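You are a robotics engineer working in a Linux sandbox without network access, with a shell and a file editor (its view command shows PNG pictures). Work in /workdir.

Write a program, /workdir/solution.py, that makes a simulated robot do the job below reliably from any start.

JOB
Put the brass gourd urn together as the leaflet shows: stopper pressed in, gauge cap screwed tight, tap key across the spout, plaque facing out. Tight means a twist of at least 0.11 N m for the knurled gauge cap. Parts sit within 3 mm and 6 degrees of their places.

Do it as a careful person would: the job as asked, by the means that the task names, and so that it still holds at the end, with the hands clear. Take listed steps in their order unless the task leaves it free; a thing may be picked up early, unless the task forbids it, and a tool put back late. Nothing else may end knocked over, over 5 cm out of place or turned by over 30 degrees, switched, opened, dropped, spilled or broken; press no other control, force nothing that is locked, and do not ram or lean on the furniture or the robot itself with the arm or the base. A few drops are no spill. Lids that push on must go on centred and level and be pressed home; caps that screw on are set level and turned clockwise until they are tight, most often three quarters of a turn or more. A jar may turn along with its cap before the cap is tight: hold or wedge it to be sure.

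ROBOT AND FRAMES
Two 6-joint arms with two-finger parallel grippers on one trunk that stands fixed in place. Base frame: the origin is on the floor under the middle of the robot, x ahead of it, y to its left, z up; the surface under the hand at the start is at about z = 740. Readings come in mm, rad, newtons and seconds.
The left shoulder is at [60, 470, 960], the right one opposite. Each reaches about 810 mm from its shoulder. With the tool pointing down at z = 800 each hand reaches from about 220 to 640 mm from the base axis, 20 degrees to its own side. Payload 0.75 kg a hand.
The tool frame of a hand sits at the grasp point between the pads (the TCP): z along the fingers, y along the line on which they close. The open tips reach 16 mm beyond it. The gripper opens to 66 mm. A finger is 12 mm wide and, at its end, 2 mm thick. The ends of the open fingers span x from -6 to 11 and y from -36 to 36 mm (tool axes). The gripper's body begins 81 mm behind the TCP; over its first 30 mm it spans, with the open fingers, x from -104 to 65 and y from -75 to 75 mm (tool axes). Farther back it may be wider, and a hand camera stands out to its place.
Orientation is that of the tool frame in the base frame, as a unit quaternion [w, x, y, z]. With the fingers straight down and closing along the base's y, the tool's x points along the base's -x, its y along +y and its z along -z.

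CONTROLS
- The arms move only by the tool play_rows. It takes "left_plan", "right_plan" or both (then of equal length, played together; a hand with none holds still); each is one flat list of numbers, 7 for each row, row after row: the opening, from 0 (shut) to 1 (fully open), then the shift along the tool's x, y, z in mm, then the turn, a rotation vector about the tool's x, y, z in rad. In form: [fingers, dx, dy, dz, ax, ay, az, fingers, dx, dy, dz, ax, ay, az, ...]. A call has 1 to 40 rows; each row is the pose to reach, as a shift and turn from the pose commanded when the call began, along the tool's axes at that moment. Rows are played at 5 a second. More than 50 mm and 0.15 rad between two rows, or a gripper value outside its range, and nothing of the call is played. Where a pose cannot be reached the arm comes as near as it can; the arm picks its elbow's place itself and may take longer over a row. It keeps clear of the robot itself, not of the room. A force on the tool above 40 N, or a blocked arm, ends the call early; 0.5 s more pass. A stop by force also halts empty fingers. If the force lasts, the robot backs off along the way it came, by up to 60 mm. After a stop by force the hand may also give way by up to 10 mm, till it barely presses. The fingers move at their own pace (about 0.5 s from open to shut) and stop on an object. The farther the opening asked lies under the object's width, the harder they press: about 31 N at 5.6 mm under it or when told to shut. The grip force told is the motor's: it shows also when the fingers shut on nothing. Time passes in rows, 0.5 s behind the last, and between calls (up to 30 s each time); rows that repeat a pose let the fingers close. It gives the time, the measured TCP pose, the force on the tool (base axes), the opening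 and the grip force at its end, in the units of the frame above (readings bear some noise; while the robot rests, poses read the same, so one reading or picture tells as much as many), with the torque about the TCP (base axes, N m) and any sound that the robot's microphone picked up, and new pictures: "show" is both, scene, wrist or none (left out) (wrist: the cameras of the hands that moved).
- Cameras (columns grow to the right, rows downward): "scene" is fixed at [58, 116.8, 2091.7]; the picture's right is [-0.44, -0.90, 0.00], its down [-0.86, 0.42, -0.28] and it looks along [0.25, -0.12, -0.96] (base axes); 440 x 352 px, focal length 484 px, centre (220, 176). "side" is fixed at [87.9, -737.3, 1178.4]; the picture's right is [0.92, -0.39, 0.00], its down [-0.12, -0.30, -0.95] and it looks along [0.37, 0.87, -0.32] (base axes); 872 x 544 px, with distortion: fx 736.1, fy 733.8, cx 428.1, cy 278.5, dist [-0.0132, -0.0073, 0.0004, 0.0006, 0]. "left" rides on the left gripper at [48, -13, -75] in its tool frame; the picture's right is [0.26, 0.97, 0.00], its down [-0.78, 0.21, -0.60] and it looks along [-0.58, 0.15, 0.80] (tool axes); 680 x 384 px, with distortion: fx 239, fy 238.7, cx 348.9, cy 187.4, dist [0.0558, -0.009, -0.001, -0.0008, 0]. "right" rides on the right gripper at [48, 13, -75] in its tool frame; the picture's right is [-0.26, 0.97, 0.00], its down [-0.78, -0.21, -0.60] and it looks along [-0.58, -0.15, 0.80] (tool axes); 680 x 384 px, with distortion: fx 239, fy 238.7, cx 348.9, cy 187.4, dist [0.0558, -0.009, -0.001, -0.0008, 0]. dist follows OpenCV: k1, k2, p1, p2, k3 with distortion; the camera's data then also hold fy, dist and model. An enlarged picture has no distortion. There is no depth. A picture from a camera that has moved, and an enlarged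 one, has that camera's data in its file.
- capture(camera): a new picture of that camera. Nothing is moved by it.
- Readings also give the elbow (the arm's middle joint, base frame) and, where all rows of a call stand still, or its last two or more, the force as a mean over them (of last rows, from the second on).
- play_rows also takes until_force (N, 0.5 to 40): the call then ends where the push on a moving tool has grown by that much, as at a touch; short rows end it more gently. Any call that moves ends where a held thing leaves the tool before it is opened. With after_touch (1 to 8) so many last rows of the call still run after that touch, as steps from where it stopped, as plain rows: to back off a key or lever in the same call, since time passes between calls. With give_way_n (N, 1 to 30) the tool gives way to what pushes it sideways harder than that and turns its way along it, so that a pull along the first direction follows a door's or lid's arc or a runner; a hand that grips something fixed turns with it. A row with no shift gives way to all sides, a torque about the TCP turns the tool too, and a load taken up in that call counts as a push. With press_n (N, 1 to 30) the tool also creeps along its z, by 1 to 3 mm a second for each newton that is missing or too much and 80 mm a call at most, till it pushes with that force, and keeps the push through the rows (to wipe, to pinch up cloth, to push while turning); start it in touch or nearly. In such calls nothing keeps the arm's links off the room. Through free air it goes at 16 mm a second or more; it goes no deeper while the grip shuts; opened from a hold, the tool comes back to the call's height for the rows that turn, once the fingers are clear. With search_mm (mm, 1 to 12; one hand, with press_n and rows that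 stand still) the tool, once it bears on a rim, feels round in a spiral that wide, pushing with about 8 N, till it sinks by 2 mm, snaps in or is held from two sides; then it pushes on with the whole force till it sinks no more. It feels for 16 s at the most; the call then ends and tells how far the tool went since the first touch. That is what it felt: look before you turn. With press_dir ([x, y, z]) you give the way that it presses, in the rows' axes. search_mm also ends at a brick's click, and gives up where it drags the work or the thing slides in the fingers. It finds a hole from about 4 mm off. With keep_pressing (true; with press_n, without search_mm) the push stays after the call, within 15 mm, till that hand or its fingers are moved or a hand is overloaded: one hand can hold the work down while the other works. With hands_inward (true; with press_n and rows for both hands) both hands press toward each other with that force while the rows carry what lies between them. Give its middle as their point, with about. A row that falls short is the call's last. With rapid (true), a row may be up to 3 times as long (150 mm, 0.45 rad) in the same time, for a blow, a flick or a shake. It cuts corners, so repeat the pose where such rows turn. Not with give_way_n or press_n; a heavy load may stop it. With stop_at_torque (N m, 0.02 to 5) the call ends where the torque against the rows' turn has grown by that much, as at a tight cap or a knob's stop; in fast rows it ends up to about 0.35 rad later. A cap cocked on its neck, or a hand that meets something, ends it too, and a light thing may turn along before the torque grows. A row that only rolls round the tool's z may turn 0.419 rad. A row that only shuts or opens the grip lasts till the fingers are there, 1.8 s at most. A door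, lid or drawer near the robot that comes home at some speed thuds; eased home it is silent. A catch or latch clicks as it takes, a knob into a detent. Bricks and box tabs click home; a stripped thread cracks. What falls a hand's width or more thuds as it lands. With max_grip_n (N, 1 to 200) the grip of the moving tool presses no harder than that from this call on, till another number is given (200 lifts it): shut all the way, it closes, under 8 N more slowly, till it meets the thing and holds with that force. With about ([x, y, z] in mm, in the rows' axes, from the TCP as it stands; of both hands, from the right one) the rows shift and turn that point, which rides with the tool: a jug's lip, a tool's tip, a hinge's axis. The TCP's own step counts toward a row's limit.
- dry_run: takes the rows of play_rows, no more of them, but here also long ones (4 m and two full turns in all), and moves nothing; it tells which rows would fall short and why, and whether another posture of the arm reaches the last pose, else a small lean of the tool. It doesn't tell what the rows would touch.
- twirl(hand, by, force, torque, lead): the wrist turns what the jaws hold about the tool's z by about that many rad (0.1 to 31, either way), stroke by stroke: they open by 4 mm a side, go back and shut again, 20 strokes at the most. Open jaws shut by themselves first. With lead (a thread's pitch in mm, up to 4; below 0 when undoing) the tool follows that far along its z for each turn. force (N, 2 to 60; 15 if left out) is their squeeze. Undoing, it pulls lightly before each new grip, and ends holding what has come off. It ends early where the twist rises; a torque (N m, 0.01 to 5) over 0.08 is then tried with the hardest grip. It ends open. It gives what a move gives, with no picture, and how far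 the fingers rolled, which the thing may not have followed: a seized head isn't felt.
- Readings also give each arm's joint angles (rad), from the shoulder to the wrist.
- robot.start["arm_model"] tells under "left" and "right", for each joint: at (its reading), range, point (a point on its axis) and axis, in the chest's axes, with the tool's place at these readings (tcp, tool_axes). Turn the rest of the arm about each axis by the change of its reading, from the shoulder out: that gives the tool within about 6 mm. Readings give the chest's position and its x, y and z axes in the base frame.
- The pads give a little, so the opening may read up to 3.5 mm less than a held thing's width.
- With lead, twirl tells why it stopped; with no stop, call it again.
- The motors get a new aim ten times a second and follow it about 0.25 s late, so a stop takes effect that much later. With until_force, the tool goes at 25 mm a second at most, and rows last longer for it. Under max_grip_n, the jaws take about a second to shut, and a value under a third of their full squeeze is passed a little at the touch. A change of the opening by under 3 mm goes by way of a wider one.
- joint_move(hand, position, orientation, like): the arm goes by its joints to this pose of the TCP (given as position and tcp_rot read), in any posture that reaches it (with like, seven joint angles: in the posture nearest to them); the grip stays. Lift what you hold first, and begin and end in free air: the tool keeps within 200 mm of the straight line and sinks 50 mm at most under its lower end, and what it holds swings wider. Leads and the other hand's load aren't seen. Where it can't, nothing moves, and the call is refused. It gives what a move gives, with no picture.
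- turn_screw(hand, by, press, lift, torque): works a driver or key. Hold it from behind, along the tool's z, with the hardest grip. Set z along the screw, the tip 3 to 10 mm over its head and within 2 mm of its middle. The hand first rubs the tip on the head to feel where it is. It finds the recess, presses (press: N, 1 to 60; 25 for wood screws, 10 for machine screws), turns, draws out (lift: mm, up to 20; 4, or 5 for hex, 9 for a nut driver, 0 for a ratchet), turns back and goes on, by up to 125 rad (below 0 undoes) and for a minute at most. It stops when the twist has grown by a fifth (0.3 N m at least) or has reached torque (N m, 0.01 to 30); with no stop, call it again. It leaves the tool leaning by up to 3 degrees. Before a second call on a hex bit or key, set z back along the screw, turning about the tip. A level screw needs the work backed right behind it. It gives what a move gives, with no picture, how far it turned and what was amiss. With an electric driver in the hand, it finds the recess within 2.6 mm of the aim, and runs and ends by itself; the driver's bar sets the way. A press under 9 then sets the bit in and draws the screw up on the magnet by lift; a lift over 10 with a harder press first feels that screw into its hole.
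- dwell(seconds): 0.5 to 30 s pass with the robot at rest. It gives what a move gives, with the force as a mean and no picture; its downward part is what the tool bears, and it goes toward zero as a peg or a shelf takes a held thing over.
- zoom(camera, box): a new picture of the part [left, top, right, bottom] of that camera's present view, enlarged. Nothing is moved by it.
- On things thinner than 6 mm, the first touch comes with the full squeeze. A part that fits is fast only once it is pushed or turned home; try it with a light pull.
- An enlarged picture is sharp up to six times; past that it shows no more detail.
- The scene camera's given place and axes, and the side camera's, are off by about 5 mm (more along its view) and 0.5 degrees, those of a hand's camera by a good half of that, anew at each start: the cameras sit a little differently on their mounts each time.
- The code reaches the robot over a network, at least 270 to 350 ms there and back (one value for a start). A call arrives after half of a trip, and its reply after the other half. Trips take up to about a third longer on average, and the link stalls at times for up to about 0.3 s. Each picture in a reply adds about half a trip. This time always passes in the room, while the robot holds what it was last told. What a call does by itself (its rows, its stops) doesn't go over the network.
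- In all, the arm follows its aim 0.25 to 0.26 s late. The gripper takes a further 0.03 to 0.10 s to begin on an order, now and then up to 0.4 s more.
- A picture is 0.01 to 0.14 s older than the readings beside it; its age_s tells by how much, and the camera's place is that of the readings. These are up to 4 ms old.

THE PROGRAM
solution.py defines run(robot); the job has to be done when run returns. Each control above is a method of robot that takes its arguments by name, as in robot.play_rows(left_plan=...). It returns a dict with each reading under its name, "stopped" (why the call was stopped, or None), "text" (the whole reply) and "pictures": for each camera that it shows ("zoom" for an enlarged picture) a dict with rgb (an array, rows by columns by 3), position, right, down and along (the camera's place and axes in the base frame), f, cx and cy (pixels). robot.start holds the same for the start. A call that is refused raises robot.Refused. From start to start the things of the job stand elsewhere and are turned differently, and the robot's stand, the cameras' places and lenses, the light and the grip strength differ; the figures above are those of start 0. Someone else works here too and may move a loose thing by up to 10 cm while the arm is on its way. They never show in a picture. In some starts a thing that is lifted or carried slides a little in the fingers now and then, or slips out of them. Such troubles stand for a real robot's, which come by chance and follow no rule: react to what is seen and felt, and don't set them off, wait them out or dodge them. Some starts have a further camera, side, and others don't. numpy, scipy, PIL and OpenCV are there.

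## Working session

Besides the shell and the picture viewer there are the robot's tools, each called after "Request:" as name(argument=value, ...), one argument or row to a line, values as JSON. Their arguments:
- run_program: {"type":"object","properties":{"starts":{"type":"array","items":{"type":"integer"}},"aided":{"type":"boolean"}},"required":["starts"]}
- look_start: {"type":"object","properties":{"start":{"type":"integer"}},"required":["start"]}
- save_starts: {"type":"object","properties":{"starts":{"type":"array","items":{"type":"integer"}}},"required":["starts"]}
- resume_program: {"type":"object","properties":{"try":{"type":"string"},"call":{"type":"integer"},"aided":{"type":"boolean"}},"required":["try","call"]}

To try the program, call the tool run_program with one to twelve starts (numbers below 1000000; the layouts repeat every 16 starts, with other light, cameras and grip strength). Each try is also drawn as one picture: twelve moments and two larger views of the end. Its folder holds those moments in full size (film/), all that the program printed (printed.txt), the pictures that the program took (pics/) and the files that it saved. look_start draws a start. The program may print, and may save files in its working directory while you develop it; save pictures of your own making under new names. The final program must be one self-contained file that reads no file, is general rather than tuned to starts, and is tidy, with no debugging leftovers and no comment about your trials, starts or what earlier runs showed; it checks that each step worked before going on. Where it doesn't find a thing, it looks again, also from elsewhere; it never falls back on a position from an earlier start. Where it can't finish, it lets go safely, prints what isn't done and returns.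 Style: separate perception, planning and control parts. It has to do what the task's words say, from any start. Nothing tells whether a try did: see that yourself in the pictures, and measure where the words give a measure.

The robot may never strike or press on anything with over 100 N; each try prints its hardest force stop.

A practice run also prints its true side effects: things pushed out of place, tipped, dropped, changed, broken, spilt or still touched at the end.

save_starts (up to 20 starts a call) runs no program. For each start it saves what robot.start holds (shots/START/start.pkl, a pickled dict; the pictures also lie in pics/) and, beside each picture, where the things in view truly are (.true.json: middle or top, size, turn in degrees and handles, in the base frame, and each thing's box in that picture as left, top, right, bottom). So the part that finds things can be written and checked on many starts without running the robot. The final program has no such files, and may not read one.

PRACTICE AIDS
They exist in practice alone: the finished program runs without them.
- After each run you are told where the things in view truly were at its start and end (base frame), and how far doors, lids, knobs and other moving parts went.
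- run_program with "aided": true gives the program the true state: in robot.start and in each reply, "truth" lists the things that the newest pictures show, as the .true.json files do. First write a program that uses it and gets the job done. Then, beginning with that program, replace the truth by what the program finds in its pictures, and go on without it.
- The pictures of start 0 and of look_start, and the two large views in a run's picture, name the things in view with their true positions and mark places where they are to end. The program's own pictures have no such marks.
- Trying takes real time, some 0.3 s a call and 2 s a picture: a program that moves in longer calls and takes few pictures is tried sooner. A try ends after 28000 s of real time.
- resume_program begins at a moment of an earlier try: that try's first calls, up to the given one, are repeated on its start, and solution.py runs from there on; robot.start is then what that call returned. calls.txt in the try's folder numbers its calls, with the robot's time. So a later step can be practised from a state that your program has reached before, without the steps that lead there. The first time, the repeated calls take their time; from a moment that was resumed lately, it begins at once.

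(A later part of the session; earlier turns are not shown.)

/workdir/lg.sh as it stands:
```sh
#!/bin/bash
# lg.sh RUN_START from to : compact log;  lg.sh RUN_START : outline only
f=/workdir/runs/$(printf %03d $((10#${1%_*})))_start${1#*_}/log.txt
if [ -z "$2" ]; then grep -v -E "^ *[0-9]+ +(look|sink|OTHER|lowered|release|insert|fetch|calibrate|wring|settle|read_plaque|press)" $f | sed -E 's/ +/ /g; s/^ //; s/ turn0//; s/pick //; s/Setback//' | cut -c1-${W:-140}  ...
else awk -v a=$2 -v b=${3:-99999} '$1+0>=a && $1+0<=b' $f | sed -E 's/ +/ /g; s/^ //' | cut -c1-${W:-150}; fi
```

```bash
cd /workdir; cat src/i_handling.py
```

```text
# ======================================================================
# Control II: picking, setting down and turning, each checked by eye
# ======================================================================

CAP_GRIP_FORCE = 28             # N: the pads slip at well over twice the twist that is asked for
CAP_LEAD = 1.35 / (2 * np.pi)   # mm per rad
CAP_LOW = 1.7                   # mm above its seat: from here on the cap may come tight
FIRM_TWIST = 0.22               # N m, with the wrist's friction


class Setback(Exception):
    """A step did not work out; the job goes on from a new look at the things."""


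class Handling:
    def __init__(self, robot):
        self.eyes = Eyes(robot)
        self.planner, self.things, self.urn = Planner(self.eyes), self.eyes.things, self.eyes.things["urn"]
        self.arms = {hand: Arm(robot, hand) for hand in self.eyes.hands.values()}
        self.misfits = 0        # how often the held part has failed to go in
        self.screwed = 0.0      # mm of thread that the cap has been turned through since it was set on

    def other(self, hand):
        return next(other for other in self.arms if other is not hand)

    def seat(self, part):
        return self.urn.pose @ part.seat

    def height_of(self, part):
        """How far the part is above its seat."""
        return (inverse(self.seat(part)) @ self.things[part.name].pose)[2, 3]

    # ---------------------------------------------------------------- moving about

    def go(self, hand, T):
        """Takes the tool to T through free air, with the other arm out of the way."""
        self.rest(self.other(hand))
        self.follow(hand, T)

    def follow(self, hand, T):
        stations = self.planner.route(hand, T)
        if stations is None:
            raise Setback(f"the {hand.name} hand has no free way")
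        self.arms[hand].travel(stations, pace=0.7 if hand.held else 1.0)

    def rest(self, hand):
        if np.linalg.norm((hand.pose - rest_pose(hand))[:3, 3]) > 35:
            self.follow(hand, rest_pose(hand))
            self.arms[hand].reset_aim()

    def align(self, hand, T, point, within=0.7, turned=1.3 * DEG):
        """Brings the tool to the nearby pose T, exactly for `point` (tool's axes). Tells how far off it was."""
        arm, goal = self.arms[hand], apply(T, point)
        way = np.linalg.norm((goal - apply(hand.pose, point)) * (1, 1, 0.5))
        if np.linalg.norm(to_six(inverse(T) @ hand.pose)[3:]) > turned:
            stay = max(apply(hand.pose, point)[2] - goal[2], 2)
            q = hand.joints_for(raised(T, stay), slack=0.15)
            if q is None:
                raise Setback(f"the {hand.name} hand does not reach")
            arm.travel([q], pace=0.4)
            way += 3
        if np.linalg.norm(arm.settle(point, goal, within)) > arm.BLOCKED:
            raise Setback(f"the {hand.name} hand is held up")
        return way

    def lift(self, hand, height):
        self.arms[hand].slide(PAD, apply(hand.pose, PAD) + height * UP, step=6)

    def see(self, hand, *things, about=None, twice=False):
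        """Measures the things with the hand's camera, and with the other hand's where that fails or
        `twice` asks for it. The first has to show; the others may be hidden."""
        points = things[0].cloud() if about is None else np.vstack([things[0].cloud(), about])
        seen = self.eyes.look(hand, things, points)
        for watcher, zoom in ((self.other(hand), points), (hand, None)):
            if seen[0] and False not in seen and (watcher is hand or not (twice or None in seen)):
                break
            again = self.eyes.look(watcher, things, zoom)
            seen = [first or (first if second is None else second) for first, second in zip(seen, again)]
        for thing, shows in zip(things, seen):
            if shows is False or (shows is None and thing is things[0]):
                thing.doubts += 1
                raise Setback(f"the {thing.name} is not where it should be")
        if self.urn in self.eyes.astray():
            raise Setback("the urn has been moved")

    # ---------------------------------------------------------------- gripping

    def overhang(self, thing, T):
        """How far the thing, with what it carries, rises above the pads of a tool at T."""
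        off = apply(thing.pose, self.eyes.laden(thing).cloud) - apply(T, PAD)
        return off[np.hypot(off[:, 0], off[:, 1]) < 26, 2].max(initial=0)

    def reach_for(self, thing, hold):
        """Puts the open fingers round the thing."""
        hand, arm = hold.hand, self.arms[hold.hand]
        clear = self.overhang(thing, thing.pose @ hold.grasp) + 17
        if abs(hand.opening - hold.grip.opening) > 2:
            arm.jaws(hold.grip.opening)
        self.go(hand, raised(thing.pose @ hold.grasp, clear + 14))
        spare = (hold.grip.opening - hold.grip.width) / 2
        for attempt in range(4):
            self.see(hand, thing, twice=attempt == 0)
            if self.align(hand, raised(thing.pose @ hold.grasp, clear), PAD, within=min(spare / 4, 1.5)) < 4:
                break
        arm.slide(PAD, apply(thing.pose @ hold.grasp, PAD) + 1.5 * UP, touching=True)
        self.close_in(thing, hold)

    def close_in(self, thing, hold):
        """Centres the open fingers, which are already round the thing."""
        self.see(hold.hand, thing)
        miss = self.arms[hold.hand].settle(PAD, apply(thing.pose @ hold.grasp, PAD) + 0.5 * UP, within=1.0, tries=5)
        if np.linalg.norm(miss) > 4.5:
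            raise Setback(f"the fingers do not get round the {thing.name}")

    def pinch(self, thing, hold, force=200):
        width = self.arms[hold.hand].jaws(0, force)
        if not hold.grip.width - 6 < width < hold.grip.width + 3:
            self.arms[hold.hand].jaws(hold.grip.opening)
            thing.doubts += 1
            raise Setback(f"the fingers missed the {thing.name}")

    def pick(self, part, hold):
        thing, hand = self.things[part.name], hold.hand
        out, lies = self.way_out(part, hold.grip), not upright(thing.pose)
        self.reach_for(thing, hold)
        self.pinch(thing, hold)
        self.eyes.gripped(thing, hand, hold.grip)
        self.misfits = 0
        self.lift(hand, out + 18)
        hand.strain()
        if lies:
            self.regain(hand)
        self.see(hand, thing, twice=True)

    def way_out(self, part, grip):
        """How far the part has to rise to be free of what it stands in, or to hang free."""
        thing = self.things[part.name]
        if thing.parent is self.urn:
            return max(part.mouths[0].height - self.height_of(part), 0)
        return 18 if isinstance(thing.parent, Thing) else 0 if upright(thing.pose) else min(0.5 * grip.height, 40)

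    def regain(self, hand):
        """Finds out how the held thing hangs if it may have swung far about the pads."""
        thing, pads = hand.held, hand.pose @ shift(*PAD)
        guesses = [Guess(pads @ pose(rot_y(angle)) @ inverse(pads) @ thing.pose, -abs(angle))
                   for angle in np.arange(-96, 97, 12) * DEG]
        for watcher in (hand, self.other(hand)):
            view = self.eyes.from_hand(watcher, np.vstack([apply(guess.pose, thing.shape.cloud) for guess in guesses]))
            self.eyes.weigh(view, thing, guesses)
            del guesses[4:]
        if guesses[0].rating > 3:
            thing.put(hand, guesses[0].pose, sigmas(1.5, 1.5, 2, 2), about=shift(*thing.middle()))
            self.eyes.dangling(hand)

    def release(self, hand, in_urn=False):
        thing = hand.held
        self.arms[hand].jaws(hand.grip.opening)
        self.eyes.released(hand, in_urn)
        self.withdraw(hand, thing)

    def withdraw(self, hand, thing):
        """Takes the open fingers up off the thing, and looks how it stands."""
        self.lift(hand, self.overhang(thing, hand.pose) + 20)
        if thing.known:
            self.see(hand, thing, *[self.urn] * (thing.parent is self.urn), twice=True)

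    # ---------------------------------------------------------------- setting down

    def watch(self, hand, place, guides, twice=False):
        self.see(hand, hand.held, *guides, about=place[:3, 3] + 30 * np.vstack([np.eye(3), -np.eye(3)]), twice=twice)

    def hover(self, hand, aim, guides=()):
        """Brings the held thing's foot exactly to the pose that `aim` gives after each look."""
        thing = hand.held
        for _ in range(5):
            self.watch(hand, aim(), guides, twice=bool(guides))
            T = aim() @ inverse(thing.local)
            if self.planner.would_touch(hand, T):
                self.misfit(thing, "sits askew in the fingers")
            if self.align(hand, T, thing.local[:3, 3]) < 2.5:
                return

    def misfit(self, thing, how):
        self.misfits, thing.doubts = self.misfits + 1, thing.doubts + 1
        raise Setback(f"the {thing.name} {how}")

    def lower(self, hand, aim, height, guides=(), led=False, beyond=0.0):
        """Lowers the held thing to `height` above the pose that `aim` gives. Tells how much higher it stays."""
        thing, arm = hand.held, self.arms[hand]
        steered = np.array([0, 0, hand.grip.height if led else 0])
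        while True:
            above = thing.pose[2, 3] - aim()[2, 3] - height
            stage = above - 24 if above > 36 else 6 if above > 12 else -beyond
            arm.sink(apply(thing.local, steered), aim()[:3, 3] + steered + (height + stage) * UP)
            hand.strain(0.7)
            self.watch(hand, aim(), guides)
            left = thing.pose[2, 3] - aim()[2, 3] - height
            if stage <= 0 or left > stage + 4:
                return left

    def insert(self, hand, part):
        """Guides the held part through its mouths down to its seat."""
        thing = hand.held
        way = self.planner.way_in(hand, part, hand.grip, self.seat(part))
        if way is None:
            raise Setback(f"the {part.name} cannot be put in as it is held")

        def aim_for(mouth, aside=np.zeros(3)):
            T, guide = shift(*aside) @ self.seat(part) @ way, self.things[mouth.guide]
            if guide is not self.urn:
                T[:2, 3] += (apply(guide.pose, (0, 0, guide.shape.high[2])) - self.seat(part)[:3, 3])[:2]
            return T

        self.go(hand, raised(aim_for(part.mouths[0]), part.mouths[0].height + 22) @ inverse(thing.local))
        for mouth, following in itertools.zip_longest(part.mouths, part.mouths[1:]):
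            guides = [self.things[mouth.guide]]
            for attempt in range(5):
                aim = partial(aim_for, mouth, 1.6 * (attempt > 1) * rot_z(2.1 * attempt)[0])
                self.hover(hand, lambda: raised(aim(), mouth.height + 4), guides)
                inside = max(mouth.height - 5, part.proud)
                through = self.lower(hand, aim, inside, guides, beyond=1.5) < min(mouth.height - inside - 1.5, 3)
                if through and following:
                    through = self.lower(hand, aim, following.height + 6, guides, mouth.snug) < 4
                elif through:
                    through = self.lower(hand, aim, part.proud, guides, mouth.snug, beyond=2.5) < 1.8
                if through:
                    break
                self.lift(hand, max(aim()[2, 3] + mouth.height + 6 - thing.pose[2, 3], 3))
                hand.strain()
            else:
                self.misfit(thing, "does not go in")

    def press(self, hand):
        """Pushes the held stopper down, harder and harder; tells whether it snapped in."""
        arm, foot = self.arms[hand], hand.held.local[:3, 3]
        for force in (6, 11, 17, 24):
            if "snap" not in arm.heard:
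                arm.bear(foot, -force * UP)
        arm.bear(foot, -1.0 * UP)
        hand.strain()
        return "snap" in arm.heard

    def set_aside(self, hand, spot):
        """Sets the held part down on the table."""
        thing = hand.held
        way = self.planner.way_in(hand, loose(PARTS[thing.name]), hand.grip, spot)
        if way is None:
            raise Setback(f"the {thing.name} cannot be set down as it is held")
        self.go(hand, raised(spot @ way, 20) @ inverse(thing.local))
        self.eyes.dangling(hand)
        self.hover(hand, lambda: raised(spot @ way, 10))
        self.lower(hand, lambda: spot @ way, 0, beyond=3)
        self.release(hand)

    # ---------------------------------------------------------------- turning

    def swing(self, hand, T, axis, start, end, pace=0.6):
        """Takes the tool through the poses T turned from angle to angle about the upright through `axis`."""
        angles = np.linspace(start, end, int(abs(end - start) / (6 * DEG)) + 2)[1:]
        stations = [hand.joints_for(shift(*axis) @ spin(angle) @ shift(*-axis) @ T, slack=0.15) for angle in angles]
        stations = list(itertools.takewhile(lambda q: q is not None, stations))
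        if stations:
            self.arms[hand].travel(stations, pace, touching=True)

    def tow(self, hold, path):
        """Takes the urn along the path by one of its fittings. It has to be searched for afterwards."""
        hand = hold.hand
        self.reach_for(self.urn, hold)
        self.pinch(self.urn, hold)
        try:
            self.arms[hand].haul([T @ inverse(path[0]) @ hand.pose for T in path])
        finally:
            self.eyes.stand(self.urn, levelled(hand.pose @ inverse(hold.grasp)), 8, 8)
            self.urn.doubts = 2
        self.arms[hand].jaws(hold.grip.opening)
        self.lift(hand, self.overhang(self.urn, hand.pose) + 25)

    def wring(self, hold):
        """One clockwise stroke on the cap, cut short once it resists. Gives the angle gone and the highest twist."""
        hand, twists = hold.hand, []
        T, axis = raised(hand.pose, -1.0), self.things["cap"].pose[:3, 3]
        low = self.height_of(PARTS["cap"]) < CAP_LOW
        angles = np.linspace(0, hold.turn, int(abs(hold.turn) / (22 * DEG if low else 65 * DEG)) + 2)
        for start, end in zip(angles, angles[1:]):
            self.swing(hand, T, axis, start, end)
            twists.append(self.arms[hand].twist())
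            if np.sum(np.array(twists) > FIRM_TWIST) >= 2:
                break
        return end, max(twists)

    def screw_cap(self):
        """Turns the cap, stroke by stroke, until it is down on its collar and resists; tells whether it got there."""
        part, cap = PARTS["cap"], self.things["cap"]
        hold = self.planner.stroke(self.planner.poses())
        if hold.hand is None:
            raise Setback("no hand can turn the cap")
        hand, firm_strokes, screwed_low, before = hold.hand, 0, 0.0, self.screwed
        self.reach_for(cap, hold)
        while True:
            self.pinch(cap, hold, CAP_GRIP_FORCE)
            angle, twist = self.wring(hold)
            self.arms[hand].jaws(hold.grip.opening)
            self.eyes.wrung(hand, 3 if twist > FIRM_TWIST else 1)
            if twist > FIRM_TWIST:
                self.see(hand, cap, self.urn, twice=True)
            low = self.height_of(part) < CAP_LOW
            self.screwed -= CAP_LEAD * angle
            screwed_low -= low * CAP_LEAD * angle
            firm_strokes = firm_strokes + 1 if low and twist > FIRM_TWIST else 0
            tight = (firm_strokes >= 3 or screwed_low > 1.7 * CAP_LOW) and self.screwed > part.proud + 0.3
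            if tight or not low and self.height_of(part) > part.proud + 1.5 - 0.6 * (self.screwed - before):
                break
            self.swing(hand, cap.pose @ hold.grasp, cap.pose[:3, 3], angle, 0, pace=1.0)
            self.close_in(cap, hold)
        self.withdraw(hand, cap)
        return tight
```

```bash
cd /workdir; cat src/b_models.py
```

```text
# ======================================================================
# Models: the shapes of the kit, its surroundings and the grippers
# ======================================================================

TABLE_Z = 740.0
PLATFORM_X, PLATFORM_Z = 170.0, 838.0       # the front and top of what the robot's arms stand on
TAP_R, GAUGE_R, HOLDER_R, HOLDER_BEARING = 98.5, 96.5, 100.2, -135 * DEG


class Shape:
    """A rigid group of solids. Its origin is the middle of its foot, with z up."""

    def __init__(self, solids, round_=False, step=5.0):
        self.solids, self.round = solids, round_
        self.cloud = np.vstack([s.surface(step)[0] for s in solids])
        self.low, self.high = self.cloud.min(0), self.cloud.max(0)
        self.centre = (self.low + self.high) / 2
        self.radius = np.linalg.norm(self.cloud - self.centre, axis=1).max()

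    def resting(self, tilt):
        """Its pose when it rests on the plane z = 0, tilted by so many degrees, with its middle over the origin."""
        T = pose(rot_x(tilt * DEG))
        return shift(*-apply(T, self.centre)[:2], -apply(T, self.cloud)[:, 2].min()) @ T

    def shows(self, points, _):
        """Which of its edge samples are true enough to be matched."""
        return np.ones(len(points), bool)

    def distance(self, points, cap):
        """Signed distances of the points from the shape, as far as they are under `cap`."""
        best = np.full(len(points), float(cap))
        near = np.flatnonzero(np.maximum(self.low - points, points - self.high).max(1) < cap)
        for solid in self.solids if len(near) else ():
            close = near[np.linalg.norm(points[near] - solid.centre, axis=1) < solid.radius + cap]
            best[close] = np.minimum(best[close], solid.distance(points[close]))
        return best


def urn_shape():
    belly = [(0, 17), (41, 17), (41, 24), (46.4, 28), (51.6, 32), (56.6, 36), (63.2, 44), (67.2, 52), (70, 60),
             (71.9, 70), (71.5, 80), (69, 90), (65.2, 100), (60.8, 108), (54.2, 116), (46.3, 122), (38.2, 128),
             (34, 131), (28, 131), (28, 30), (0, 30)]
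    tap, gauge, holder = shift(0, -TAP_R, 0), shift(GAUGE_R, 0, 0), spin(HOLDER_BEARING)
    pipe = pose(rot_x(np.pi / 2), (0, 0, 52.4))
    solids = [
        Lathe([(0, 0), (76, 0), (76, 15.9), (73.8, 18.1), (0, 18.1)]),
        Lathe(belly, soft=(1, 17, 18, 19)),
        Lathe([(28.6, 130.7), (36.1, 130.7), (36.1, 136), (30.1, 136), (30.1, 148), (28.6, 148)], soft=(0,)),
        Lathe([(0, 39.9), (12.4, 39.9), (12.4, 65.5), (8.9, 65.5), (7.5, 62.5), (7.5, 41), (0, 41)], tap,
              soft=(5,), marks=(3,)),
        Lathe([(0, 55), (5.4, 55), (5.4, 87), (0, 87)], pipe, soft=(1, 2)),
        Lathe([(0, 110), (4.9, 110), (4.9, 121), (0, 121)], pipe, soft=(1, 2)),
        Lathe([(0, 37.3), (4.9, 37.3), (4.9, 45.4), (0, 45.4)], shift(0, -128.1, 0), soft=(2,)),
        Lathe([(6.8, 103.8), (13.5, 103.8), (13.5, 109.8), (9.2, 109.8), (9.2, 117.9), (7.7, 117.9), (6.8, 116)],
              gauge, marks=(5,)),
        Lathe([(0, 44.5), (10.6, 44.5), (10.6, 59.5), (8.8, 59.5), (7, 56.5), (7, 47), (0, 47)], gauge,
              soft=(5,), marks=(3,)),
        box((55, 84), (-4.3, 4.3), (103.8, 108.9)),
        box((50, 87), (-4.3, 4.3), (48, 52.1)),
        box((60, 109.2), (-29, 29), (3.4, 10.9), holder)]
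    for side in (1, -1):
        solids.append(box((93.6, 106.9), (26.4 * side, 29 * side), (10.9, 27.2), holder))
        for x, inward in ((93.6, 1), (106.9, -1)):
            lip = ((0, 10.9), (3, 10.9), (3, 20), (1, 27.2), (0, 27.2))
            solids.append(Block([(x + inward * t, side * y, z) for t, z in lip for y in (22.1, 26.4)], holder))
    return Shape(solids, step=8)


def turned(profile, **edges):
    return Shape([Lathe(profile, **edges)], round_=True)


SHAPES = {
    "urn": urn_shape(),
    "rack": Shape([box((-25, 125), (-18, 18), (0, 21.7))], step=8),
    "stand": Shape([box((-19.5, 19.5), (-16, 16), (0, 4))]
                   + [box((7.4 * a, 19.5 * a), (3.6 * b, 16 * b), (4, 13.7)) for a in (1, -1) for b in (1, -1)]),
    "leaflet": Shape([box((0, 2), (-210, 210), (0, 305), pose(rot_y(30 * DEG)))], step=25),
    "stem": turned([(0, 0), (21.5, 0), (23, 2), (23, 5), (6.5, 15), (5, 17.5), (5, 81.8), (11, 81.8), (11, 84.8),
                    (5, 84.8), (5, 160.5), (2, 165), (0, 165)], soft=(4, 5, 6, 9)),
    "basket": turned([(5.7, 0), (22.4, 0), (24.95, 3.5), (24.95, 37.9), (24.95, 55), (23.3, 55), (23.3, 3),
                      (7.15, 3), (7.15, 50), (5.65, 50)], marks=(3,)),
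    "disc": turned([(5.7, 0), (24.95, 0), (24.95, 3), (11, 3), (11, 17), (5.7, 17)]),
    "dome": turned([(31, 0), (35.1, 0), (35.1, 12), (38.4, 16), (41.7, 20), (45.6, 25), (48.3, 31), (49.3, 37),
                    (49.2, 44), (47.9, 52), (44.5, 60), (37.6, 68), (27.1, 76), (19.3, 82), (16.5, 87),
                    (16.5, 104), (14.7, 104), (14, 100), (14, 80), (31, 55)], marks=(2,)),
    "stopper": Shape([Lathe([(0, 0), (11, 0), (15, 10), (0, 10)], soft=(2,)),
                      Lathe([(0, 10), (17.9, 10), (17.9, 13.6), (13, 15.8), (8, 17.5), (8, 27.7), (10.3, 31.3),
                             (10.3, 33.4), (8, 37.5), (0, 39)], soft=range(3, 9), marks=(2,))], round_=True),
    "cap": turned([(9.3, 0), (13.55, 0), (13.55, 34.9), (10.8, 36.8), (0, 37), (0, 30), (9.3, 30)], marks=(2,)),
    "key": Shape([Lathe([(0, 0), (5.5, 0), (6.9, 2), (6.9, 24.6), (9, 24.7), (5, 27.8), (5, 33), (0, 33)],
                        soft=(3, 5, 6)),
                  box((-20.1, 20.1), (-6, 6), (31.8, 46.8), rounded=3.0)]),
    "tube": turned([(0, 0), (5, 0), (6, 1)] + [(6, z) for z in range(25, 66, 10)] + [(6, 89), (5, 90), (0, 90)],
                   marks=(1, 9), lines=range(3, 8)),
    "plaque": Shape([box((-24.8, 24.8), (-3, 3), (0, 43.7))]),
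}
LETTERED_PLAQUE = Shape(SHAPES["plaque"].solids
                        + [Border([(x, -3, z) for x in (-23.0, 23.0) for z in (1.8, 41.9)], (0, -1, 0))])
PLATFORM = Shape([box((-200, PLATFORM_X), (-700, 700), (TABLE_Z, PLATFORM_Z))], step=200)
FULL_OPENING = 66.0
PAD = np.array([3.0, 0.0, 8.0])     # where a part is held, in the tool's axes
ANY_WAY = tuple(np.arange(36) * 10 * DEG)


@dataclass(frozen=True)
class Grip:
    height: float               # of the held point, on the part's axis
    width: float
    bearings: tuple = ANY_WAY   # ways the tool may point, in the part's axes; all leave the part looking alike

    @property
    def opening(self):
        return min(self.width + 16, FULL_OPENING)


@dataclass(frozen=True)
class Mouth:
    """A place where a part has to find its way in or over something."""
    height: float               # of the part above its seat
    guide: str = "urn"          # the thing whose top it is centred on
    snug: bool = True           # from here on the part is led, and the hand only follows


@dataclass(frozen=True, eq=False)
class Part:
    name: str
    seat: np.ndarray            # its finished pose, in the urn's axes
    mouths: tuple
    grips: tuple
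    depth: float                # how much lower it is gripped where there is room for that
    mass: float
    rests: tuple                # tilts about its x axis (degrees) at which it stays on the table
    low_grips: tuple = ()       # for turning it over
    leans: tuple = (0.0,)       # tilts about its x axis with which it still goes in
    proud: float = 0.0          # how high above the seat it rests before it is pressed or screwed home
    exact: bool = True


ALONG, ACROSS = (0, np.pi), (np.pi / 2, -np.pi / 2)
PARTS = {part.name: part for part in (      # in the leaflet's order
    Part("stem", shift(0, 0, 30), (Mouth(118, snug=False), Mouth(7)), (Grip(150, 10),), 14, 0.05, (0, 97),
         (Grip(62, 10), Grip(28, 10), Grip(4, 46))),
    Part("basket", shift(0, 0, 115), (Mouth(80, "stem", False), Mouth(33)), (Grip(49, 50),), 6, 0.04, (0, 90, 180),
         (Grip(25, 50),)),
    Part("disc", shift(0, 0, 170), (Mouth(25, "basket"),), (Grip(15, 22),), 1.5, 0.03, (0, 72, 135, 180),
         (Grip(1.5, 50),)),
    Part("dome", shift(0, 0, 136), (Mouth(59, snug=False), Mouth(12)), (Grip(99, 33),), 3, 0.15,
         (0, 75, 100, 125, 180)),
    Part("stopper", shift(0, 0, 230), (Mouth(10, "dome"),), (Grip(33.5, 20),), 5.5, 0.03, (0, 55, 111), proud=2),
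    Part("key", shift(0, -TAP_R, 43.8), (Mouth(21.7),), (Grip(42, 12, ALONG), Grip(43, 40, ACROSS)), 3.5, 0.03,
         (0, 92, 180), (Grip(14, 14, ACROSS),)),
    Part("tube", shift(GAUGE_R, 0, 50), (Mouth(68),), (Grip(83, 12),), 4, 0.02, (0, 90)),
    Part("cap", shift(GAUGE_R, 0, 110), (Mouth(30, "tube", False), Mouth(8)), (Grip(28, 27),), 8, 0.03, (0, 90, 180),
         proud=4.3),
    Part("plaque", spin(HOLDER_BEARING) @ shift(HOLDER_R, 0, 10.9) @ spin(np.pi / 2), (Mouth(16.3),),
         tuple(Grip(36, 50 if k % 2 else 6, (k * np.pi / 2,)) for k in range(4)), 5, 0.02, (0, -90, 90),
         tuple(Grip(14, 50, (bearing,)) for bearing in ACROSS), leans=(0.0, 2 * DEG, 4 * DEG)))}


@dataclass(frozen=True)
class Crank:
    """A fitting by which the urn can be towed."""
    bearing: float
    radius: float
    grip: Grip


INWARD = tuple(np.pi + np.array([0, 20, -20, 40, -40]) * DEG)
CRANKS = (Crank(-np.pi / 2, TAP_R, Grip(59, 25, INWARD)), Crank(0, GAUGE_R, Grip(109, 27, INWARD)),
          Crank(0, GAUGE_R, Grip(55, 21, INWARD)))


class Jaws(Shape):
    """Both fingers' wedges and knuckles. Only their outer outline is true enough to be matched."""

    def __init__(self, opening):
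        super().__init__([solid.moved(shift(0, side * opening / 2, 0)) for side in (1, -1)
                          for solid in finger_solids(side)[:2]], step=20)

    def shows(self, points, rim):
        return rim & ((points[:, 2] > -33) | ((points[:, 2] < -36) & (points[:, 0] > 19.5)))


def finger_solids(side):
    """One finger of a shut gripper: the wedge, the knuckle and the carriage."""
    sections = ((16, (-1.6, 8.5), (-0.4, 0.4)), (-35, (-19.2, 18.7), (4.3, 22.8)))
    return [Block([(x, side * y, z) for z, xs, ys in sections for x in xs for y in ys]),
            Lathe([(0, 6), (8.3, 6), (8.3, 25.5), (0, 25.5)], pose(rot_x(-side * np.pi / 2), (18.6, 0, -48.7))),
            box((-24, 19), (5 * side, 26 * side), (-72, -38))]


FINGERS = {side: Shape(finger_solids(side), step=6) for side in (1, -1)}
FINGERTIPS = {side: Shape([Block([(x, side * y, z) for z, xs, ys in ((16, (-1.6, 8.5), (0, 1.5)),
                                                                     (-4, (-8.5, 12.5), (1.4, 9.2)))
                                  for x in xs for y in ys])], step=2.5) for side in (1, -1)}
PALM = [Shape([solid], step=10) for solid in (
    box((-27, 27), (-76, 76), (-102, -73)),
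    box((-45, 28), (-26, 26), (-150, -102)),
    box((-28, 28), (-32, 32), (-222, -150)),
    Block([(x, y, z) for x, z in ((-118, -118), (-104, -86), (-70, -106), (-78, -138), (-45, -138), (-45, -118))
           for y in (-25, 25)]))]
LENS = {side: Shape([box((44, 66), (side, -27 * side), (-97, -72))], step=8) for side in (1, -1)}
```

```bash
cd /workdir; W=190 ./lg.sh 46_221 544 860 | grep -v -E "^[0-9]+ (OTHER|sink|lowered)" | awk 'NR<200' | cut -c1-170
```

```text
544 DONE tube seat[-0.2 -0.3 0.][0 0] e[0.4 0.7 0.1]
544 read_plaque
544 fetch cap
544 pick cap right q0.91 tilt32 turn0
547 look rack.70 cap.86 dH1.2
551 look cap.81 dH0.2
554 look urn.62 cap.83 dH0.2
558 look urn.73 rack.64 cap.77 dH1.1 in[0 0 0] t31/0
559 insert right cap
561 look urn.71 dome.75 tube.78 cap.79 dH0.7 seat[-1.7 0. 50.3][0 0] in[0 0 0] t31/0 e[0.1 0.6 -0.2]
566 look urn.71 tube.74 cap.73 dH0.1 seat[0.9 1.3 33.8][-1 1] in[0 0 0] t31/0 e[0.6 0.3 -0.7]
570 look urn.73 tube.80 cap.71 dH0.2 seat[-0. 0.6 33.8][0 0] in[0 0 0] t31/0 e[-0.2 0.7 -0.7]
575 look urn.71 tube.81 cap.72 dH0.5 seat[1.5 -0.8 21.7][1 -1] in[0 0 0] t31/0 e[-0.1 1. 0.3]
577 look urn.63 tube.90 cap.61 dH0.4 seat[1.6 -0.4 14.4][1 -1] in[0 0 0] t31/0 e[0.3 -0.2 0.]
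578 look urn.66 tube.92 cap.67 dH0.1 seat[1.5 -0.6 14.1][1 -1] in[0 0 0] t31/0 e[0.1 -0.1 0.7]
586 look urn.63 tube.89 cap.37 cap.37 urn.63 tube.89 dH0.3 seat[-2.6 4.2 7.][3 -2] in[0 0 0] t31/0 e[-0.3 0.3 0.5]
588 look urn.71 tube.81 cap.45 dH0.2 seat[-2.4 4.1 7.1][3 -2] in[0 0 0] t32/0 e[-0.4 0.1 0.6]
590 look urn.65 cap.65! dH0.8 seat[-3.4 3.3 11.3][0 0] in[1 0 0] t31/0 e[-0.4 0.1 -0.1]
595 look urn.65 cap.63 dH0.2 seat[-0.8 0.6 11.9][0 0] in[1 0 0] t31/0 e[-0.3 0.5 0.4]
602 look urn.63 tube.89 cap.59 dH0.8 seat[-1.3 0.7 4.6][2 -1] in[1 0 0] t31/0 e[-0.7 -0.1 0.2]
606 look urn.62 tube.88 cap.56 dH0.5 seat[-1.3 0.6 4.6][2 -1] in[1 0 0] t31/0 e[-0.7 -0.1 0.2]
606 release right
609 look urn.70 cap.80 dH1.6 seat[-0.3 0.3 3.8][0 0] e[-0.9 -0.4 -0.6]
610 screw_cap
612 look urn.61 rack.94 dome.78 key.46 cap.83 dH0.9 seat[-0.4 0.5 3.4][0 0] e[-0.7 -0.3 -1.]
615 look urn.43 rack.95 dome.66 key.54 cap.73 dH0.3 seat[-0.5 0.5 3.5][0 0] e[-0.7 -0.3 -0.9]
615 settle [-0.3 -1.2 1.2]
617 look urn.55 rack.97 tube.43 cap.77 dH0.2 seat[-0.4 0.6 3.7][0 0] e[-0.6 -0.3 -0.8]
621 wring 7 -120 h3.7 true253
624 look urn.55 rack.98 tube.80 cap.75 dH0.2 seat[-0.1 0.3 4.4][0 0] e[0.3 -0.7 -0.]
629 wring 3 -120 h4.4 true134
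632 look urn.56 rack.97 tube.82 cap.77 dH0.4 seat[-0. 0.2 4.2][0 0] e[0. -0.8 0.8]
638 wring 15 -120 h4.2 true9
641 look urn.62 rack.97 tube.83 cap.77 dH0.2 seat[0.1 0.2 3.9][0 0] e[0.2 -0.9 0.5]
645 wring 7 -120 h3.9 true255
648 look urn.57 rack.98 tube.86 cap.82 dH0.4 seat[0.1 0.2 3.6][0 0] e[-0.8 -0.4 1.2]
653 wring 1 -120 h3.6 true137
656 look urn.60 rack.99 tube.84 cap.78 dH0.2 seat[0.2 0.2 3.2][0 0] e[0.6 -0.5 0.8]
662 wring 6 -120 h3.2 true10
665 look urn.58 rack.98 tube.82 cap.79 dH0.3 seat[0.2 0.2 2.8][0 0] e[0.9 -0.6 1.4]
670 wring 3 -120 h2.8 true255
673 look urn.59 rack.97 tube.83 cap.80 dH0.1 seat[0.2 0.2 2.3][0 0] e[-0. -0.6 0.9]
678 wring 4 -120 h2.3 true137
681 look urn.58 rack.99 tube.84 cap.75 dH0.4 seat[0.3 0.2 1.8][0 0] e[-0.1 -0.6 1.4]
686 wring 11 -120 h1.8 true14
689 look urn.56 rack.98 tube.88 cap.74 dH0.2 seat[0.3 0.2 1.4][0 0] e[0.6 -0.6 1.]
693 wring 42 -60 h1.4 true3
695 look urn.62 dome.61 tube.85 cap.72 dH0.4 seat[0.1 -0.2 0.5][0 0] e[0.2 -0.4 0.1]
698 look urn.63 rack.97 tube.87 cap.72 dH0.7 seat[0.1 -0.2 0.5][0 0] e[-0.3 -0.4 0.1]
703 wring 59 -60 h0.5 true3
705 look urn.59 dome.77 tube.85 cap.75 dH0.1 seat[0.1 -0.2 0.3][0 0] e[0.7 0.6 -0.2]
708 look urn.59 rack.96 tube.89 cap.72 dH0.9 seat[0. -0.2 0.3][0 0] e[0.4 0.7 -0.1]
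716 STOPPED stopped in row 10 (right hand): the held thing left the tool; the commanded pose is now the measured one
716 !! Stopped('stopped in row 10 (right hand): the held thing left the tool; the commanded pose is now the measured one')
716 free_hands
721 survey
738 above urn.43! rack.91 stand.87 leaflet.81
738 read_plaque
738 screw_cap
741 look urn.69! rack.96 dome.92 plaque.86 key.83 cap.78 dH0.8 seat[0.1 -0.2 0.2][0 0] e[0.4 0.9 -0.2]
746 look urn.58 rack.96 dome.72 cap.74 dH0.3 seat[0.1 -0.2 0.2][0 0] e[0.4 0.9 -0.2]
749 look urn.51 rack.95 tube.92 cap.71 dH0.1 seat[0.1 -0.2 0.2][0 0] e[0.5 0.9 -0.2]
759 wring 43 -120 h0.2 true4
761 look urn.13 tube.17 cap.29 dH0.0 seat[0.1 -0.2 0.2][0 0] e[13.4 -3.7 -0.2]
763 look Jaws.75 urn.37 dome.71 tube.13 cap.68 dH1.1 seat[0.1 -0.2 0.2][0 0] e[-0.5 -0.4 -0.2]
765 look urn.52 rack.98 tube.89 cap.65 dH0.2 seat[0.2 -0.3 0.3][0 0] e[-0.7 -0.4 -0.1]
770 wring 49 -60 h0.3 true4
772 look urn.58 dome.57 tube.86 cap.73 dH0.1 seat[0.2 -0.3 0.2][0 0] e[-0.3 -0.5 -0.2]
775 look urn.54 rack.98 tube.89 cap.69 dH0.3 seat[0.2 -0.3 0.3][0 0] e[-0.4 -0.6 -0.1]
783 wring 46 -100 h0.3 true3
785 look urn.23 tube.28 cap.73 dH2.5 seat[0.3 -0.4 0.2][0 0] e[4.2 -2.8 -0.2]
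788 look urn.71 dome.71 cap.88 dH1.2 seat[0.3 -0.3 0.1][0 0] e[-0.9 -0.5 -0.4]
789 DONE cap seat[0.3 -0.3 0.1][0 0] e[-0.9 -0.5 -0.3]
789 read_plaque
789 fetch plaque
789 pick plaque left q0.49 tilt28 turn0
794 look urn.76 plaque.67 stand.44 dH0.9
798 look urn.74 plaque.68 stand.40 dH0.3
800 look urn.70 plaque.82 stand.34 dH0.2
803 look urn.66 plaque.83 stand.79 dH1.9 in[0 0 0] t28/-0
804 insert left plaque
806 look urn.63 plaque.76 dH2.0 seat[-1.3 0.6 41.5][2 -1 0] in[0 0 0] t28/-0 e[0.2 -0.2 -0.9]
811 look urn.67 plaque.84 dH0.3 seat[-0.7 -0.6 19.8][1 -1 0] in[0 0 0] t28/-0 e[-0.1 0.3 -0.6]
818 look urn.68 plaque.84 dH0.2 seat[-0.2 -0.3 20.9][2 0 0] in[0 0 0] t28/-0 e[-0. 0.1 -1.5]
822 look urn.64 plaque.77 dH0.4 seat[-0.5 -0.2 10.5][3 0 0] in[0 0 0] t28/-0 e[-0.8 0.1 -0.9]
827 look urn.65 plaque.66! dH0.5 seat[-0.2 2.8 0.7][3 0 0] in[0 0 -1] t28/-0 e[-0.1 -0.5 -0.6]
827 release left
830 look urn.59 plaque.76 dH0.7 seat[-0.3 0.8 -0.][0 0 0] e[-0.3 0.2 -1.4]
831 DONE plaque seat[-0.3 0.8 -0.][0 0 0] e[-0.3 0.2 -1.4]
831 review
831 inspect dome
833 look urn.80 dome.70 cap.84 stopper.58 dH0.4
834 look urn.73 dome.70 cap.85 stopper.64 dH0.1 seat[-0.1 0.8 0.5][0 -1] e[-0.2 0.6 0.5]
843 look urn- dome.77 stopper.78 dH0.9
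844 look dome.71 stopper.71 dH0.2 seat[0. 0.8 0.3][0 0] e[-0.2 0.3 0.3]
844 inspect key
846 look urn.65 rack.74 dome.76 plaque.79 key.85 cap.76 dH1.5
847 look urn.53 plaque.80 key.82 dH0.0 seat[0.4 -0.3 0.3][0 0 0] e[-0.7 0.9 0.5]
856 look urn.61 dome.84 plaque.92 key.80 dH1.3
857 look urn.60 plaque.81 key.77 dH0.2 seat[0.8 0.2 -0.1][0 0 0] e[-0.3 0.5 0.1]
857 leave
859 end sim 1379.2 real 1421 setbacks 2 left []
```

```bash
cd /workdir; cat res.sh; cat dev/t_inj.py; cat dev/t_run.py; cat dev/rig.py; ls runs/046_start221/ | grep state | tr '\n' ' '; ls runs/046_start216/ | grep state | tr '\n' ' '
```

```text
#!/bin/bash
# res.sh RUN_START CALL [python kwargs]: make solution.py resume from that checkpoint
d=/workdir/runs/$(printf %03d $((10#${1%_*})))_start${1#*_}
ls $d/state_$2.pkl >/dev/null || ls $d | grep state | tr '\n' ' '
cat > /workdir/dev/t_res.py <<F
import sys; sys.path.insert(0,'/workdir/dev')
import rig
def run(robot): rig.main(robot,'$d/state_$2.pkl',$3)
F
cd /workdir; python build.py t_res; basename $d
import sys; sys.path.insert(0,'/workdir/dev')
import rig, os
from sol import *
def inject(drops,rng):
    _insert=Job.insert
    def insert(self,hand,part):
        if part.name in drops:
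            drops.remove(part.name); arm=self.arms[hand]
            def drive(aims,**k):
                del arm.drive
                n=int(rng.integers(3,max(5,int(.6*len(aims))))); arm.drive(aims[:n],touching=True)
                rig.log('INJECT drop',part.name,'row',n,'of',len(aims),hand.held.pose[:3,3])
                arm.jaws(min(hand.opening+14,66)); arm.jaws(0); raise Stopped('left the tool')
            arm.drive=drive
        return _insert(self,hand,part)
    Job.insert=insert
def run(robot):
    s=int(os.getcwd().split('start')[-1]); rng=np.random.default_rng(s)
    names=list(PARTS); inject([names[(k*3+s)%9] for k in range(3)],rng); rig.main(robot,patience=12)
import sys; sys.path.insert(0,'/workdir/dev')
import rig
def run(robot): rig.main(robot)
# dev wrapper: logging, overlays, checkpoints, recording for replay
import sys; sys.path.insert(0,'/workdir/dev')
import sol
from sol import *
import dv, pickle, os, time, json, traceback, functools
np.set_printoptions(suppress=True,precision=1,linewidth=220)
OUT=open('log.txt','w',buffering=1) if '/runs/' in os.getcwd() else sys.stdout
class S: active=None; calls=0; depth=0; job=None; truth={}; t=0; views=0; ops=[]; inside=0; record=True; overlays=True; fresh={}
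def log(*a): print(f'{S.calls:4d} '+' '*S.depth+' '.join(' '.join(map(str,a)).split()).replace('[ ','[').replace(' ]',']'),file=OUT)
class Rec:
    def __init__(s,r): s._r=r; s.start=r.start; s.Refused=r.Refused
    def __getattr__(s,n):
        if n.startswith('_'): raise AttributeError(n)
        def f(**k):
            S.calls+=1; r=getattr(s._r,n)(**k); S.t=r.get('t',S.t)
            if r.get('truth'):
                S.fresh={t['name'].split()[-1]:t for t in r['truth'] if 'gift' not in t['name']}; S.truth.update(S.fresh)
            if n in('zoom','capture'):
                (key,p),=r['pictures'].items(); f=os.path.abspath(f'p{S.calls:04d}.png'); cv2.imwrite(f,p['rgb'],[cv2.IMWRITE_PNG_COMPRESSION,1])
                S.ops.append(('pic',S.calls,key,f,{a:b for a,b in p.items() if a!='rgb'},S.fresh if r.get('truth') else {}))
            if r.get('stopped'): log('STOPPED',r['stopped'])
            extra={k:v for k,v in r.items() if any(w in k for w in ('sound','short','heard'))}
            if extra: log('EXTRA',extra)
            return r
        return f
    def __getstate__(s): return dict(start={k:v for k,v in s.start.items()})
    def __setstate__(s,d): s.__dict__.update(d)
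def six(T): v=to_six(T); return f'{v[:3]}{v[3:]/DEG}'
def flush():
    by={}
    for v,n,m in dv.LOG: by.setdefault(id(v),(v,[]))[1].append((n,m))
    for v,ms in by.values() if S.overlays else ():
        cv2.imwrite(f'{S.overlays if isinstance(S.overlays,str) else "."}/v{S.calls:04d}.jpg',dv.draw(v,ms)[...,::-1])
    txt=' '.join(f'{n}{m.support:.2f}'.replace('0.','.')+'!'*int(m.mishap.any()) if m else f'{n}-' for _,n,m in dv.LOG); dv.LOG.clear(); return txt
def wrapm(cls,name,after=None,quiet=False):
    f=getattr(cls,name)
    @functools.wraps(f)
    def g(self,*a,**k):
        if not quiet: log(name,*[getattr(x,'name',None) or (f'{x.hand.name} q{x.quality:.2f} tilt{np.arccos(-x.grasp[2,2])/DEG:.0f} turn{x.turn/DEG:.0f}' if isinstance(x,Hold) and x.hand else f'{x:.2f}' if isinstance(x,float) else '') for x in a]); S.depth+=1
        try: r=f(self,*a,**k)
        except Exception as e:
            if not quiet and not getattr(e,'told',0): log('!!',repr(e)); e.told=1
            raise
        finally: S.depth-=not quiet
        if after: after(self,r,*a,**k)
        return r
    setattr(cls,name,g)
def enc(x):
    if isinstance(x,Thing): return ('T',x.name)
    if isinstance(x,Hand): return ('H',x.name)
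    if isinstance(x,View): return ('V',)
    if isinstance(x,(list,tuple)) and (not x or isinstance(x[0],Thing)): return ('L',[t.name for t in x])
    return ('X',x)
def record(cls,name):
    raw=cls.__dict__[name]; static=isinstance(raw,staticmethod); f=getattr(cls,name)
    def g(self,*a,**k):
        if not S.inside and S.record: S.ops.append(('op',S.calls,name,enc(self) if cls is Hand else None,[enc(x) for x in a],{n:enc(x) for n,x in k.items()}))
        S.inside+=1
        try: return f(*a,**k) if static else f(self,*a,**k)
        finally: S.inside-=1
    setattr(cls,name,g)
def true_centre(t):
    c=np.array(t['centre'],float)
    return c-rot_z(t['yaw']*DEG)@(6.5,-28.5,74) if t['name'].endswith('urn') else c
def error(E,t):
    """estimate minus truth, relative to the urn where near it"""
    if t.name not in S.fresh or 'urn' not in S.truth or t.name not in PARTS: return None
    c=apply(t.pose,(0,0,t.shape.high[2]/2)); u=E.things['urn'].pose[:3,3]
    return (c-u)-(true_centre(S.fresh[t.name])-true_centre(S.truth['urn'])) if np.linalg.norm((c-u)[:2])<125 else None
def rel(E,t):
    p=PARTS.get(t.name)
    if not p: return ''
    D=inverse(E.things['urn'].pose@p.seat)@t.pose; s=''
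    if np.linalg.norm(D[:2,3])<25: s=f' seat{D[:3,3]}{np.round(to_six(D)[3:]/DEG if not t.shape.round else (D[:2,2]/DEG)).astype(int)}'
    if isinstance(t.parent,Hand): s+=f' in{np.round(apply(t.local,(0,0,t.parent.grip.height))-PAD).astype(int)} t{np.arctan2(-t.local[0,2],-t.local[2,2])/DEG:.0f}/{t.local[1,2]/DEG:.0f}'
    e=error(E,t)
    return s+('' if e is None else f' e{e}')
def after_look(E,r,hand,wanted=(),points=None):
    b=getattr(S,'before',None); d=to_six(inverse(b)@hand.pose)
    log('look' if not wanted or hand is S.active else 'OTHER',flush(),f'dH{np.linalg.norm(d[:3]):.1f}',rel(E,wanted[0]) if wanted else '')
def after_pic(E,r,hand,*a,**k): S.before=hand.pose.copy()
for n in('look','gripped','released','lost','mislaid','seat','wrung','from_above','check','find','note_clutter','housed','dangling'): record(Eyes,n)
record(Hand,'strain')
wrapm(Arm,'take',lambda A,r,*a: S.ops.append(('take',S.calls,A.hand.name,A.hand.q.copy(),A.hand.opening)),True)
wrapm(Eyes,'look',after_look,True); wrapm(Eyes,'from_hand',after_pic,True)
wrapm(Eyes,'find',lambda E,r,v,n,*a,**k: log('find',n,r,E.things[n].pose[:3,3],f'{heading(E.things[n].pose)/DEG:.0f}',' '.join(f'{m.support:.2f}' for _,_,m in dv.LOG[-5:] if m)) if not r or S.calls>40 else None,True)
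wrapm(Eyes,'note_clutter',lambda *a: log('above',flush()) if S.calls>40 else flush(),True)
wrapm(Thing,'reframe',lambda t,r,T: log('plaque turned','round' if T[2,2]>0 else 'over'),True)
def after_weigh(E,r,view,thing,gs):
    best=gs[0].match; dv.LOG[:]=[x for x in dv.LOG if x[1]!=thing.name or x[2] is best]; flush(); t=S.truth.get(thing.name)
    log('weigh',' | '.join(f'{g.rating:.0f} s{g.match.support if g.match else 0:.2f} l{lean(g.pose)/DEG:.0f} h{np.arctan2(g.pose[1,2],g.pose[0,2])/DEG:.0f}' for g in gs[:4]),apply(gs[0].pose,thing.shape.centre),'true',t and (t['centre'],t['tilt']))
wrapm(Eyes,'weigh',after_weigh,True)
wrapm(Planner,'detour',lambda P,r,p: log(f'detour {r[0]:.2f}',r[2] is not None and (r[2][:2,3],f'lean{lean(r[2])/DEG:.0f}')),True)
wrapm(Arm,'settle',lambda A,r,*a,**k: log('settle',r) if np.linalg.norm(r[:2])>1.2 or abs(r[2])>2.4 else None,True)
for n in ('pick','pinch','insert','release','set_aside','tow','press','screw_cap','free_hands','inspect','leave','survey','fetch','put_down','search','identify','regain','read_plaque','calibrate','review'):
    if hasattr(Job,n) and n!='pinch': wrapm(Job,n)
_see=Job.see
def see(self,hand,*a,**k): S.active=hand; return _see(self,hand,*a,**k)
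Job.see=see
wrapm(Job,'lower',lambda J,r,*a,**k: log(f'lowered {r:.1f}'),True)
_sink=Arm.sink
def sink(A,point,goal):
    tr=[]; f=lambda: tr.append(f'{(apply(A.hand.pose,point)-goal)[2]:.0f}:{A.borne(point):.1f}'); f()
    def slide(*a,**k): r=Arm.slide(A,*a,**k); f(); return r
    A.slide=slide
    try: _sink(A,point,goal)
    finally: del A.slide; log('sink',*tr)
Arm.sink=sink
wrapm(Job,'finish',lambda J,r,p: log('DONE',p.name,rel(J.eyes,J.things[p.name])) if p.name in J.done else None,True)
wrapm(Job,'wring',lambda J,r,h: log(f'wring {r[1]*100:.0f} {r[0]/DEG:.0f} h{J.height_of(PARTS["cap"]):.1f}',f'true{(S.truth["cap"]["yaw"]-S.truth["urn"]["yaw"])%360:.0f}' if 'cap' in S.truth else ''),True)
wrapm(Job,'pinch',lambda J,r,t,h,*a: log('pinched',t.name,h.hand.opening) if abs(h.hand.opening-h.grip.width)>2.5 else None,True)
wrapm(Towing,'plan',lambda P,r,*a: r and log(f'tow plan turn {wrap(heading(r[1][-1])-heading(r[1][0]))/DEG:.0f} to',r[1][-1][:2,3],f'{heading(r[1][-1])/DEG:.0f}',r[0].grip.height),True)
_adv=Job.advance
def advance(self):
    pickle.dump((self,S.calls,S.ops,S.truth),open(f'state_{S.calls}.pkl','wb'))
    if S.calls>=S.stop or self.setbacks>=S.patience or S.until(self): log('dev stop'); raise KeyboardInterrupt
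    try: return _adv(self)
    except Exception as e:
        if not getattr(e,'told',0): log('!!',repr(e))
        raise
Job.advance=advance
def load(robot,path):
    job,S.calls,S.ops,S.truth=pickle.load(open(path,'rb')); r=job.eyes.robot; r._r=robot; r.Refused=robot.Refused
    upgrade(job)
    return job
def upgrade(job):
    job.__dict__.setdefault('screwed',0.); job.__dict__.setdefault('reviewed',False)
    if 'stopper' in job.done and job.things['stopper'].parent is job.urn: job.things['stopper'].hand_to(job.things['dome'])
    for t in job.things.values():
        t.shape=SHAPES[t.name]; t.__dict__.setdefault('denials',0)
        if not hasattr(job,'misfits'): job.misfits=0; job.eyes.lettering=np.array([job.eyes.lettering,3.])
        if not hasattr(t,'mishaps'): t.mishaps=[] if t.mishap is None else [(t.mishap,t.odds)]
def main(robot,state=None,stop=99999,patience=5,until=lambda job: False,before=None):
    job=load(robot,state) if state else Job(Rec(robot)); t=time.time(); S.stop,S.patience,S.until=stop,job.setbacks+patience,until
    if before: before(job)
    try: job.work()
    except KeyboardInterrupt: pass
    except Exception: traceback.print_exc(file=OUT); print(traceback.format_exc()[-120:])
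    pickle.dump((job.eyes.robot.start,S.ops),open('ops.pkl','wb'))
    log('end',f'sim {S.t} real {time.time()-t:.0f} setbacks {job.setbacks} left',[p for p in PARTS if p not in job.done]); return job
state_0.pkl state_110.pkl state_153.pkl state_173.pkl state_19.pkl state_197.pkl state_214.pkl state_31.pkl state_311.pkl state_334.pkl state_4.pkl state_401.pkl state_416.pkl state_436.pkl state_440.pkl state_45.pkl state_455.pkl state_477.pkl state_492.pkl state_544.pkl state_559.pkl state_610.pkl state_716.pkl state_738.pkl state_789.pkl state_804.pkl state_831.pkl state_98.pkl state_0.pkl state_104.pkl state_152.pkl state_17.pkl state_171.pkl state_193.pkl state_208.pkl state_253.pkl state_275.pkl state_29.pkl state_298.pkl state_343.pkl state_358.pkl state_382.pkl state_395.pkl state_4.pkl state_427.pkl state_442.pkl state_47.pkl state_474.pkl state_607.pkl state_622.pkl state_643.pkl state_91.pkl 
```

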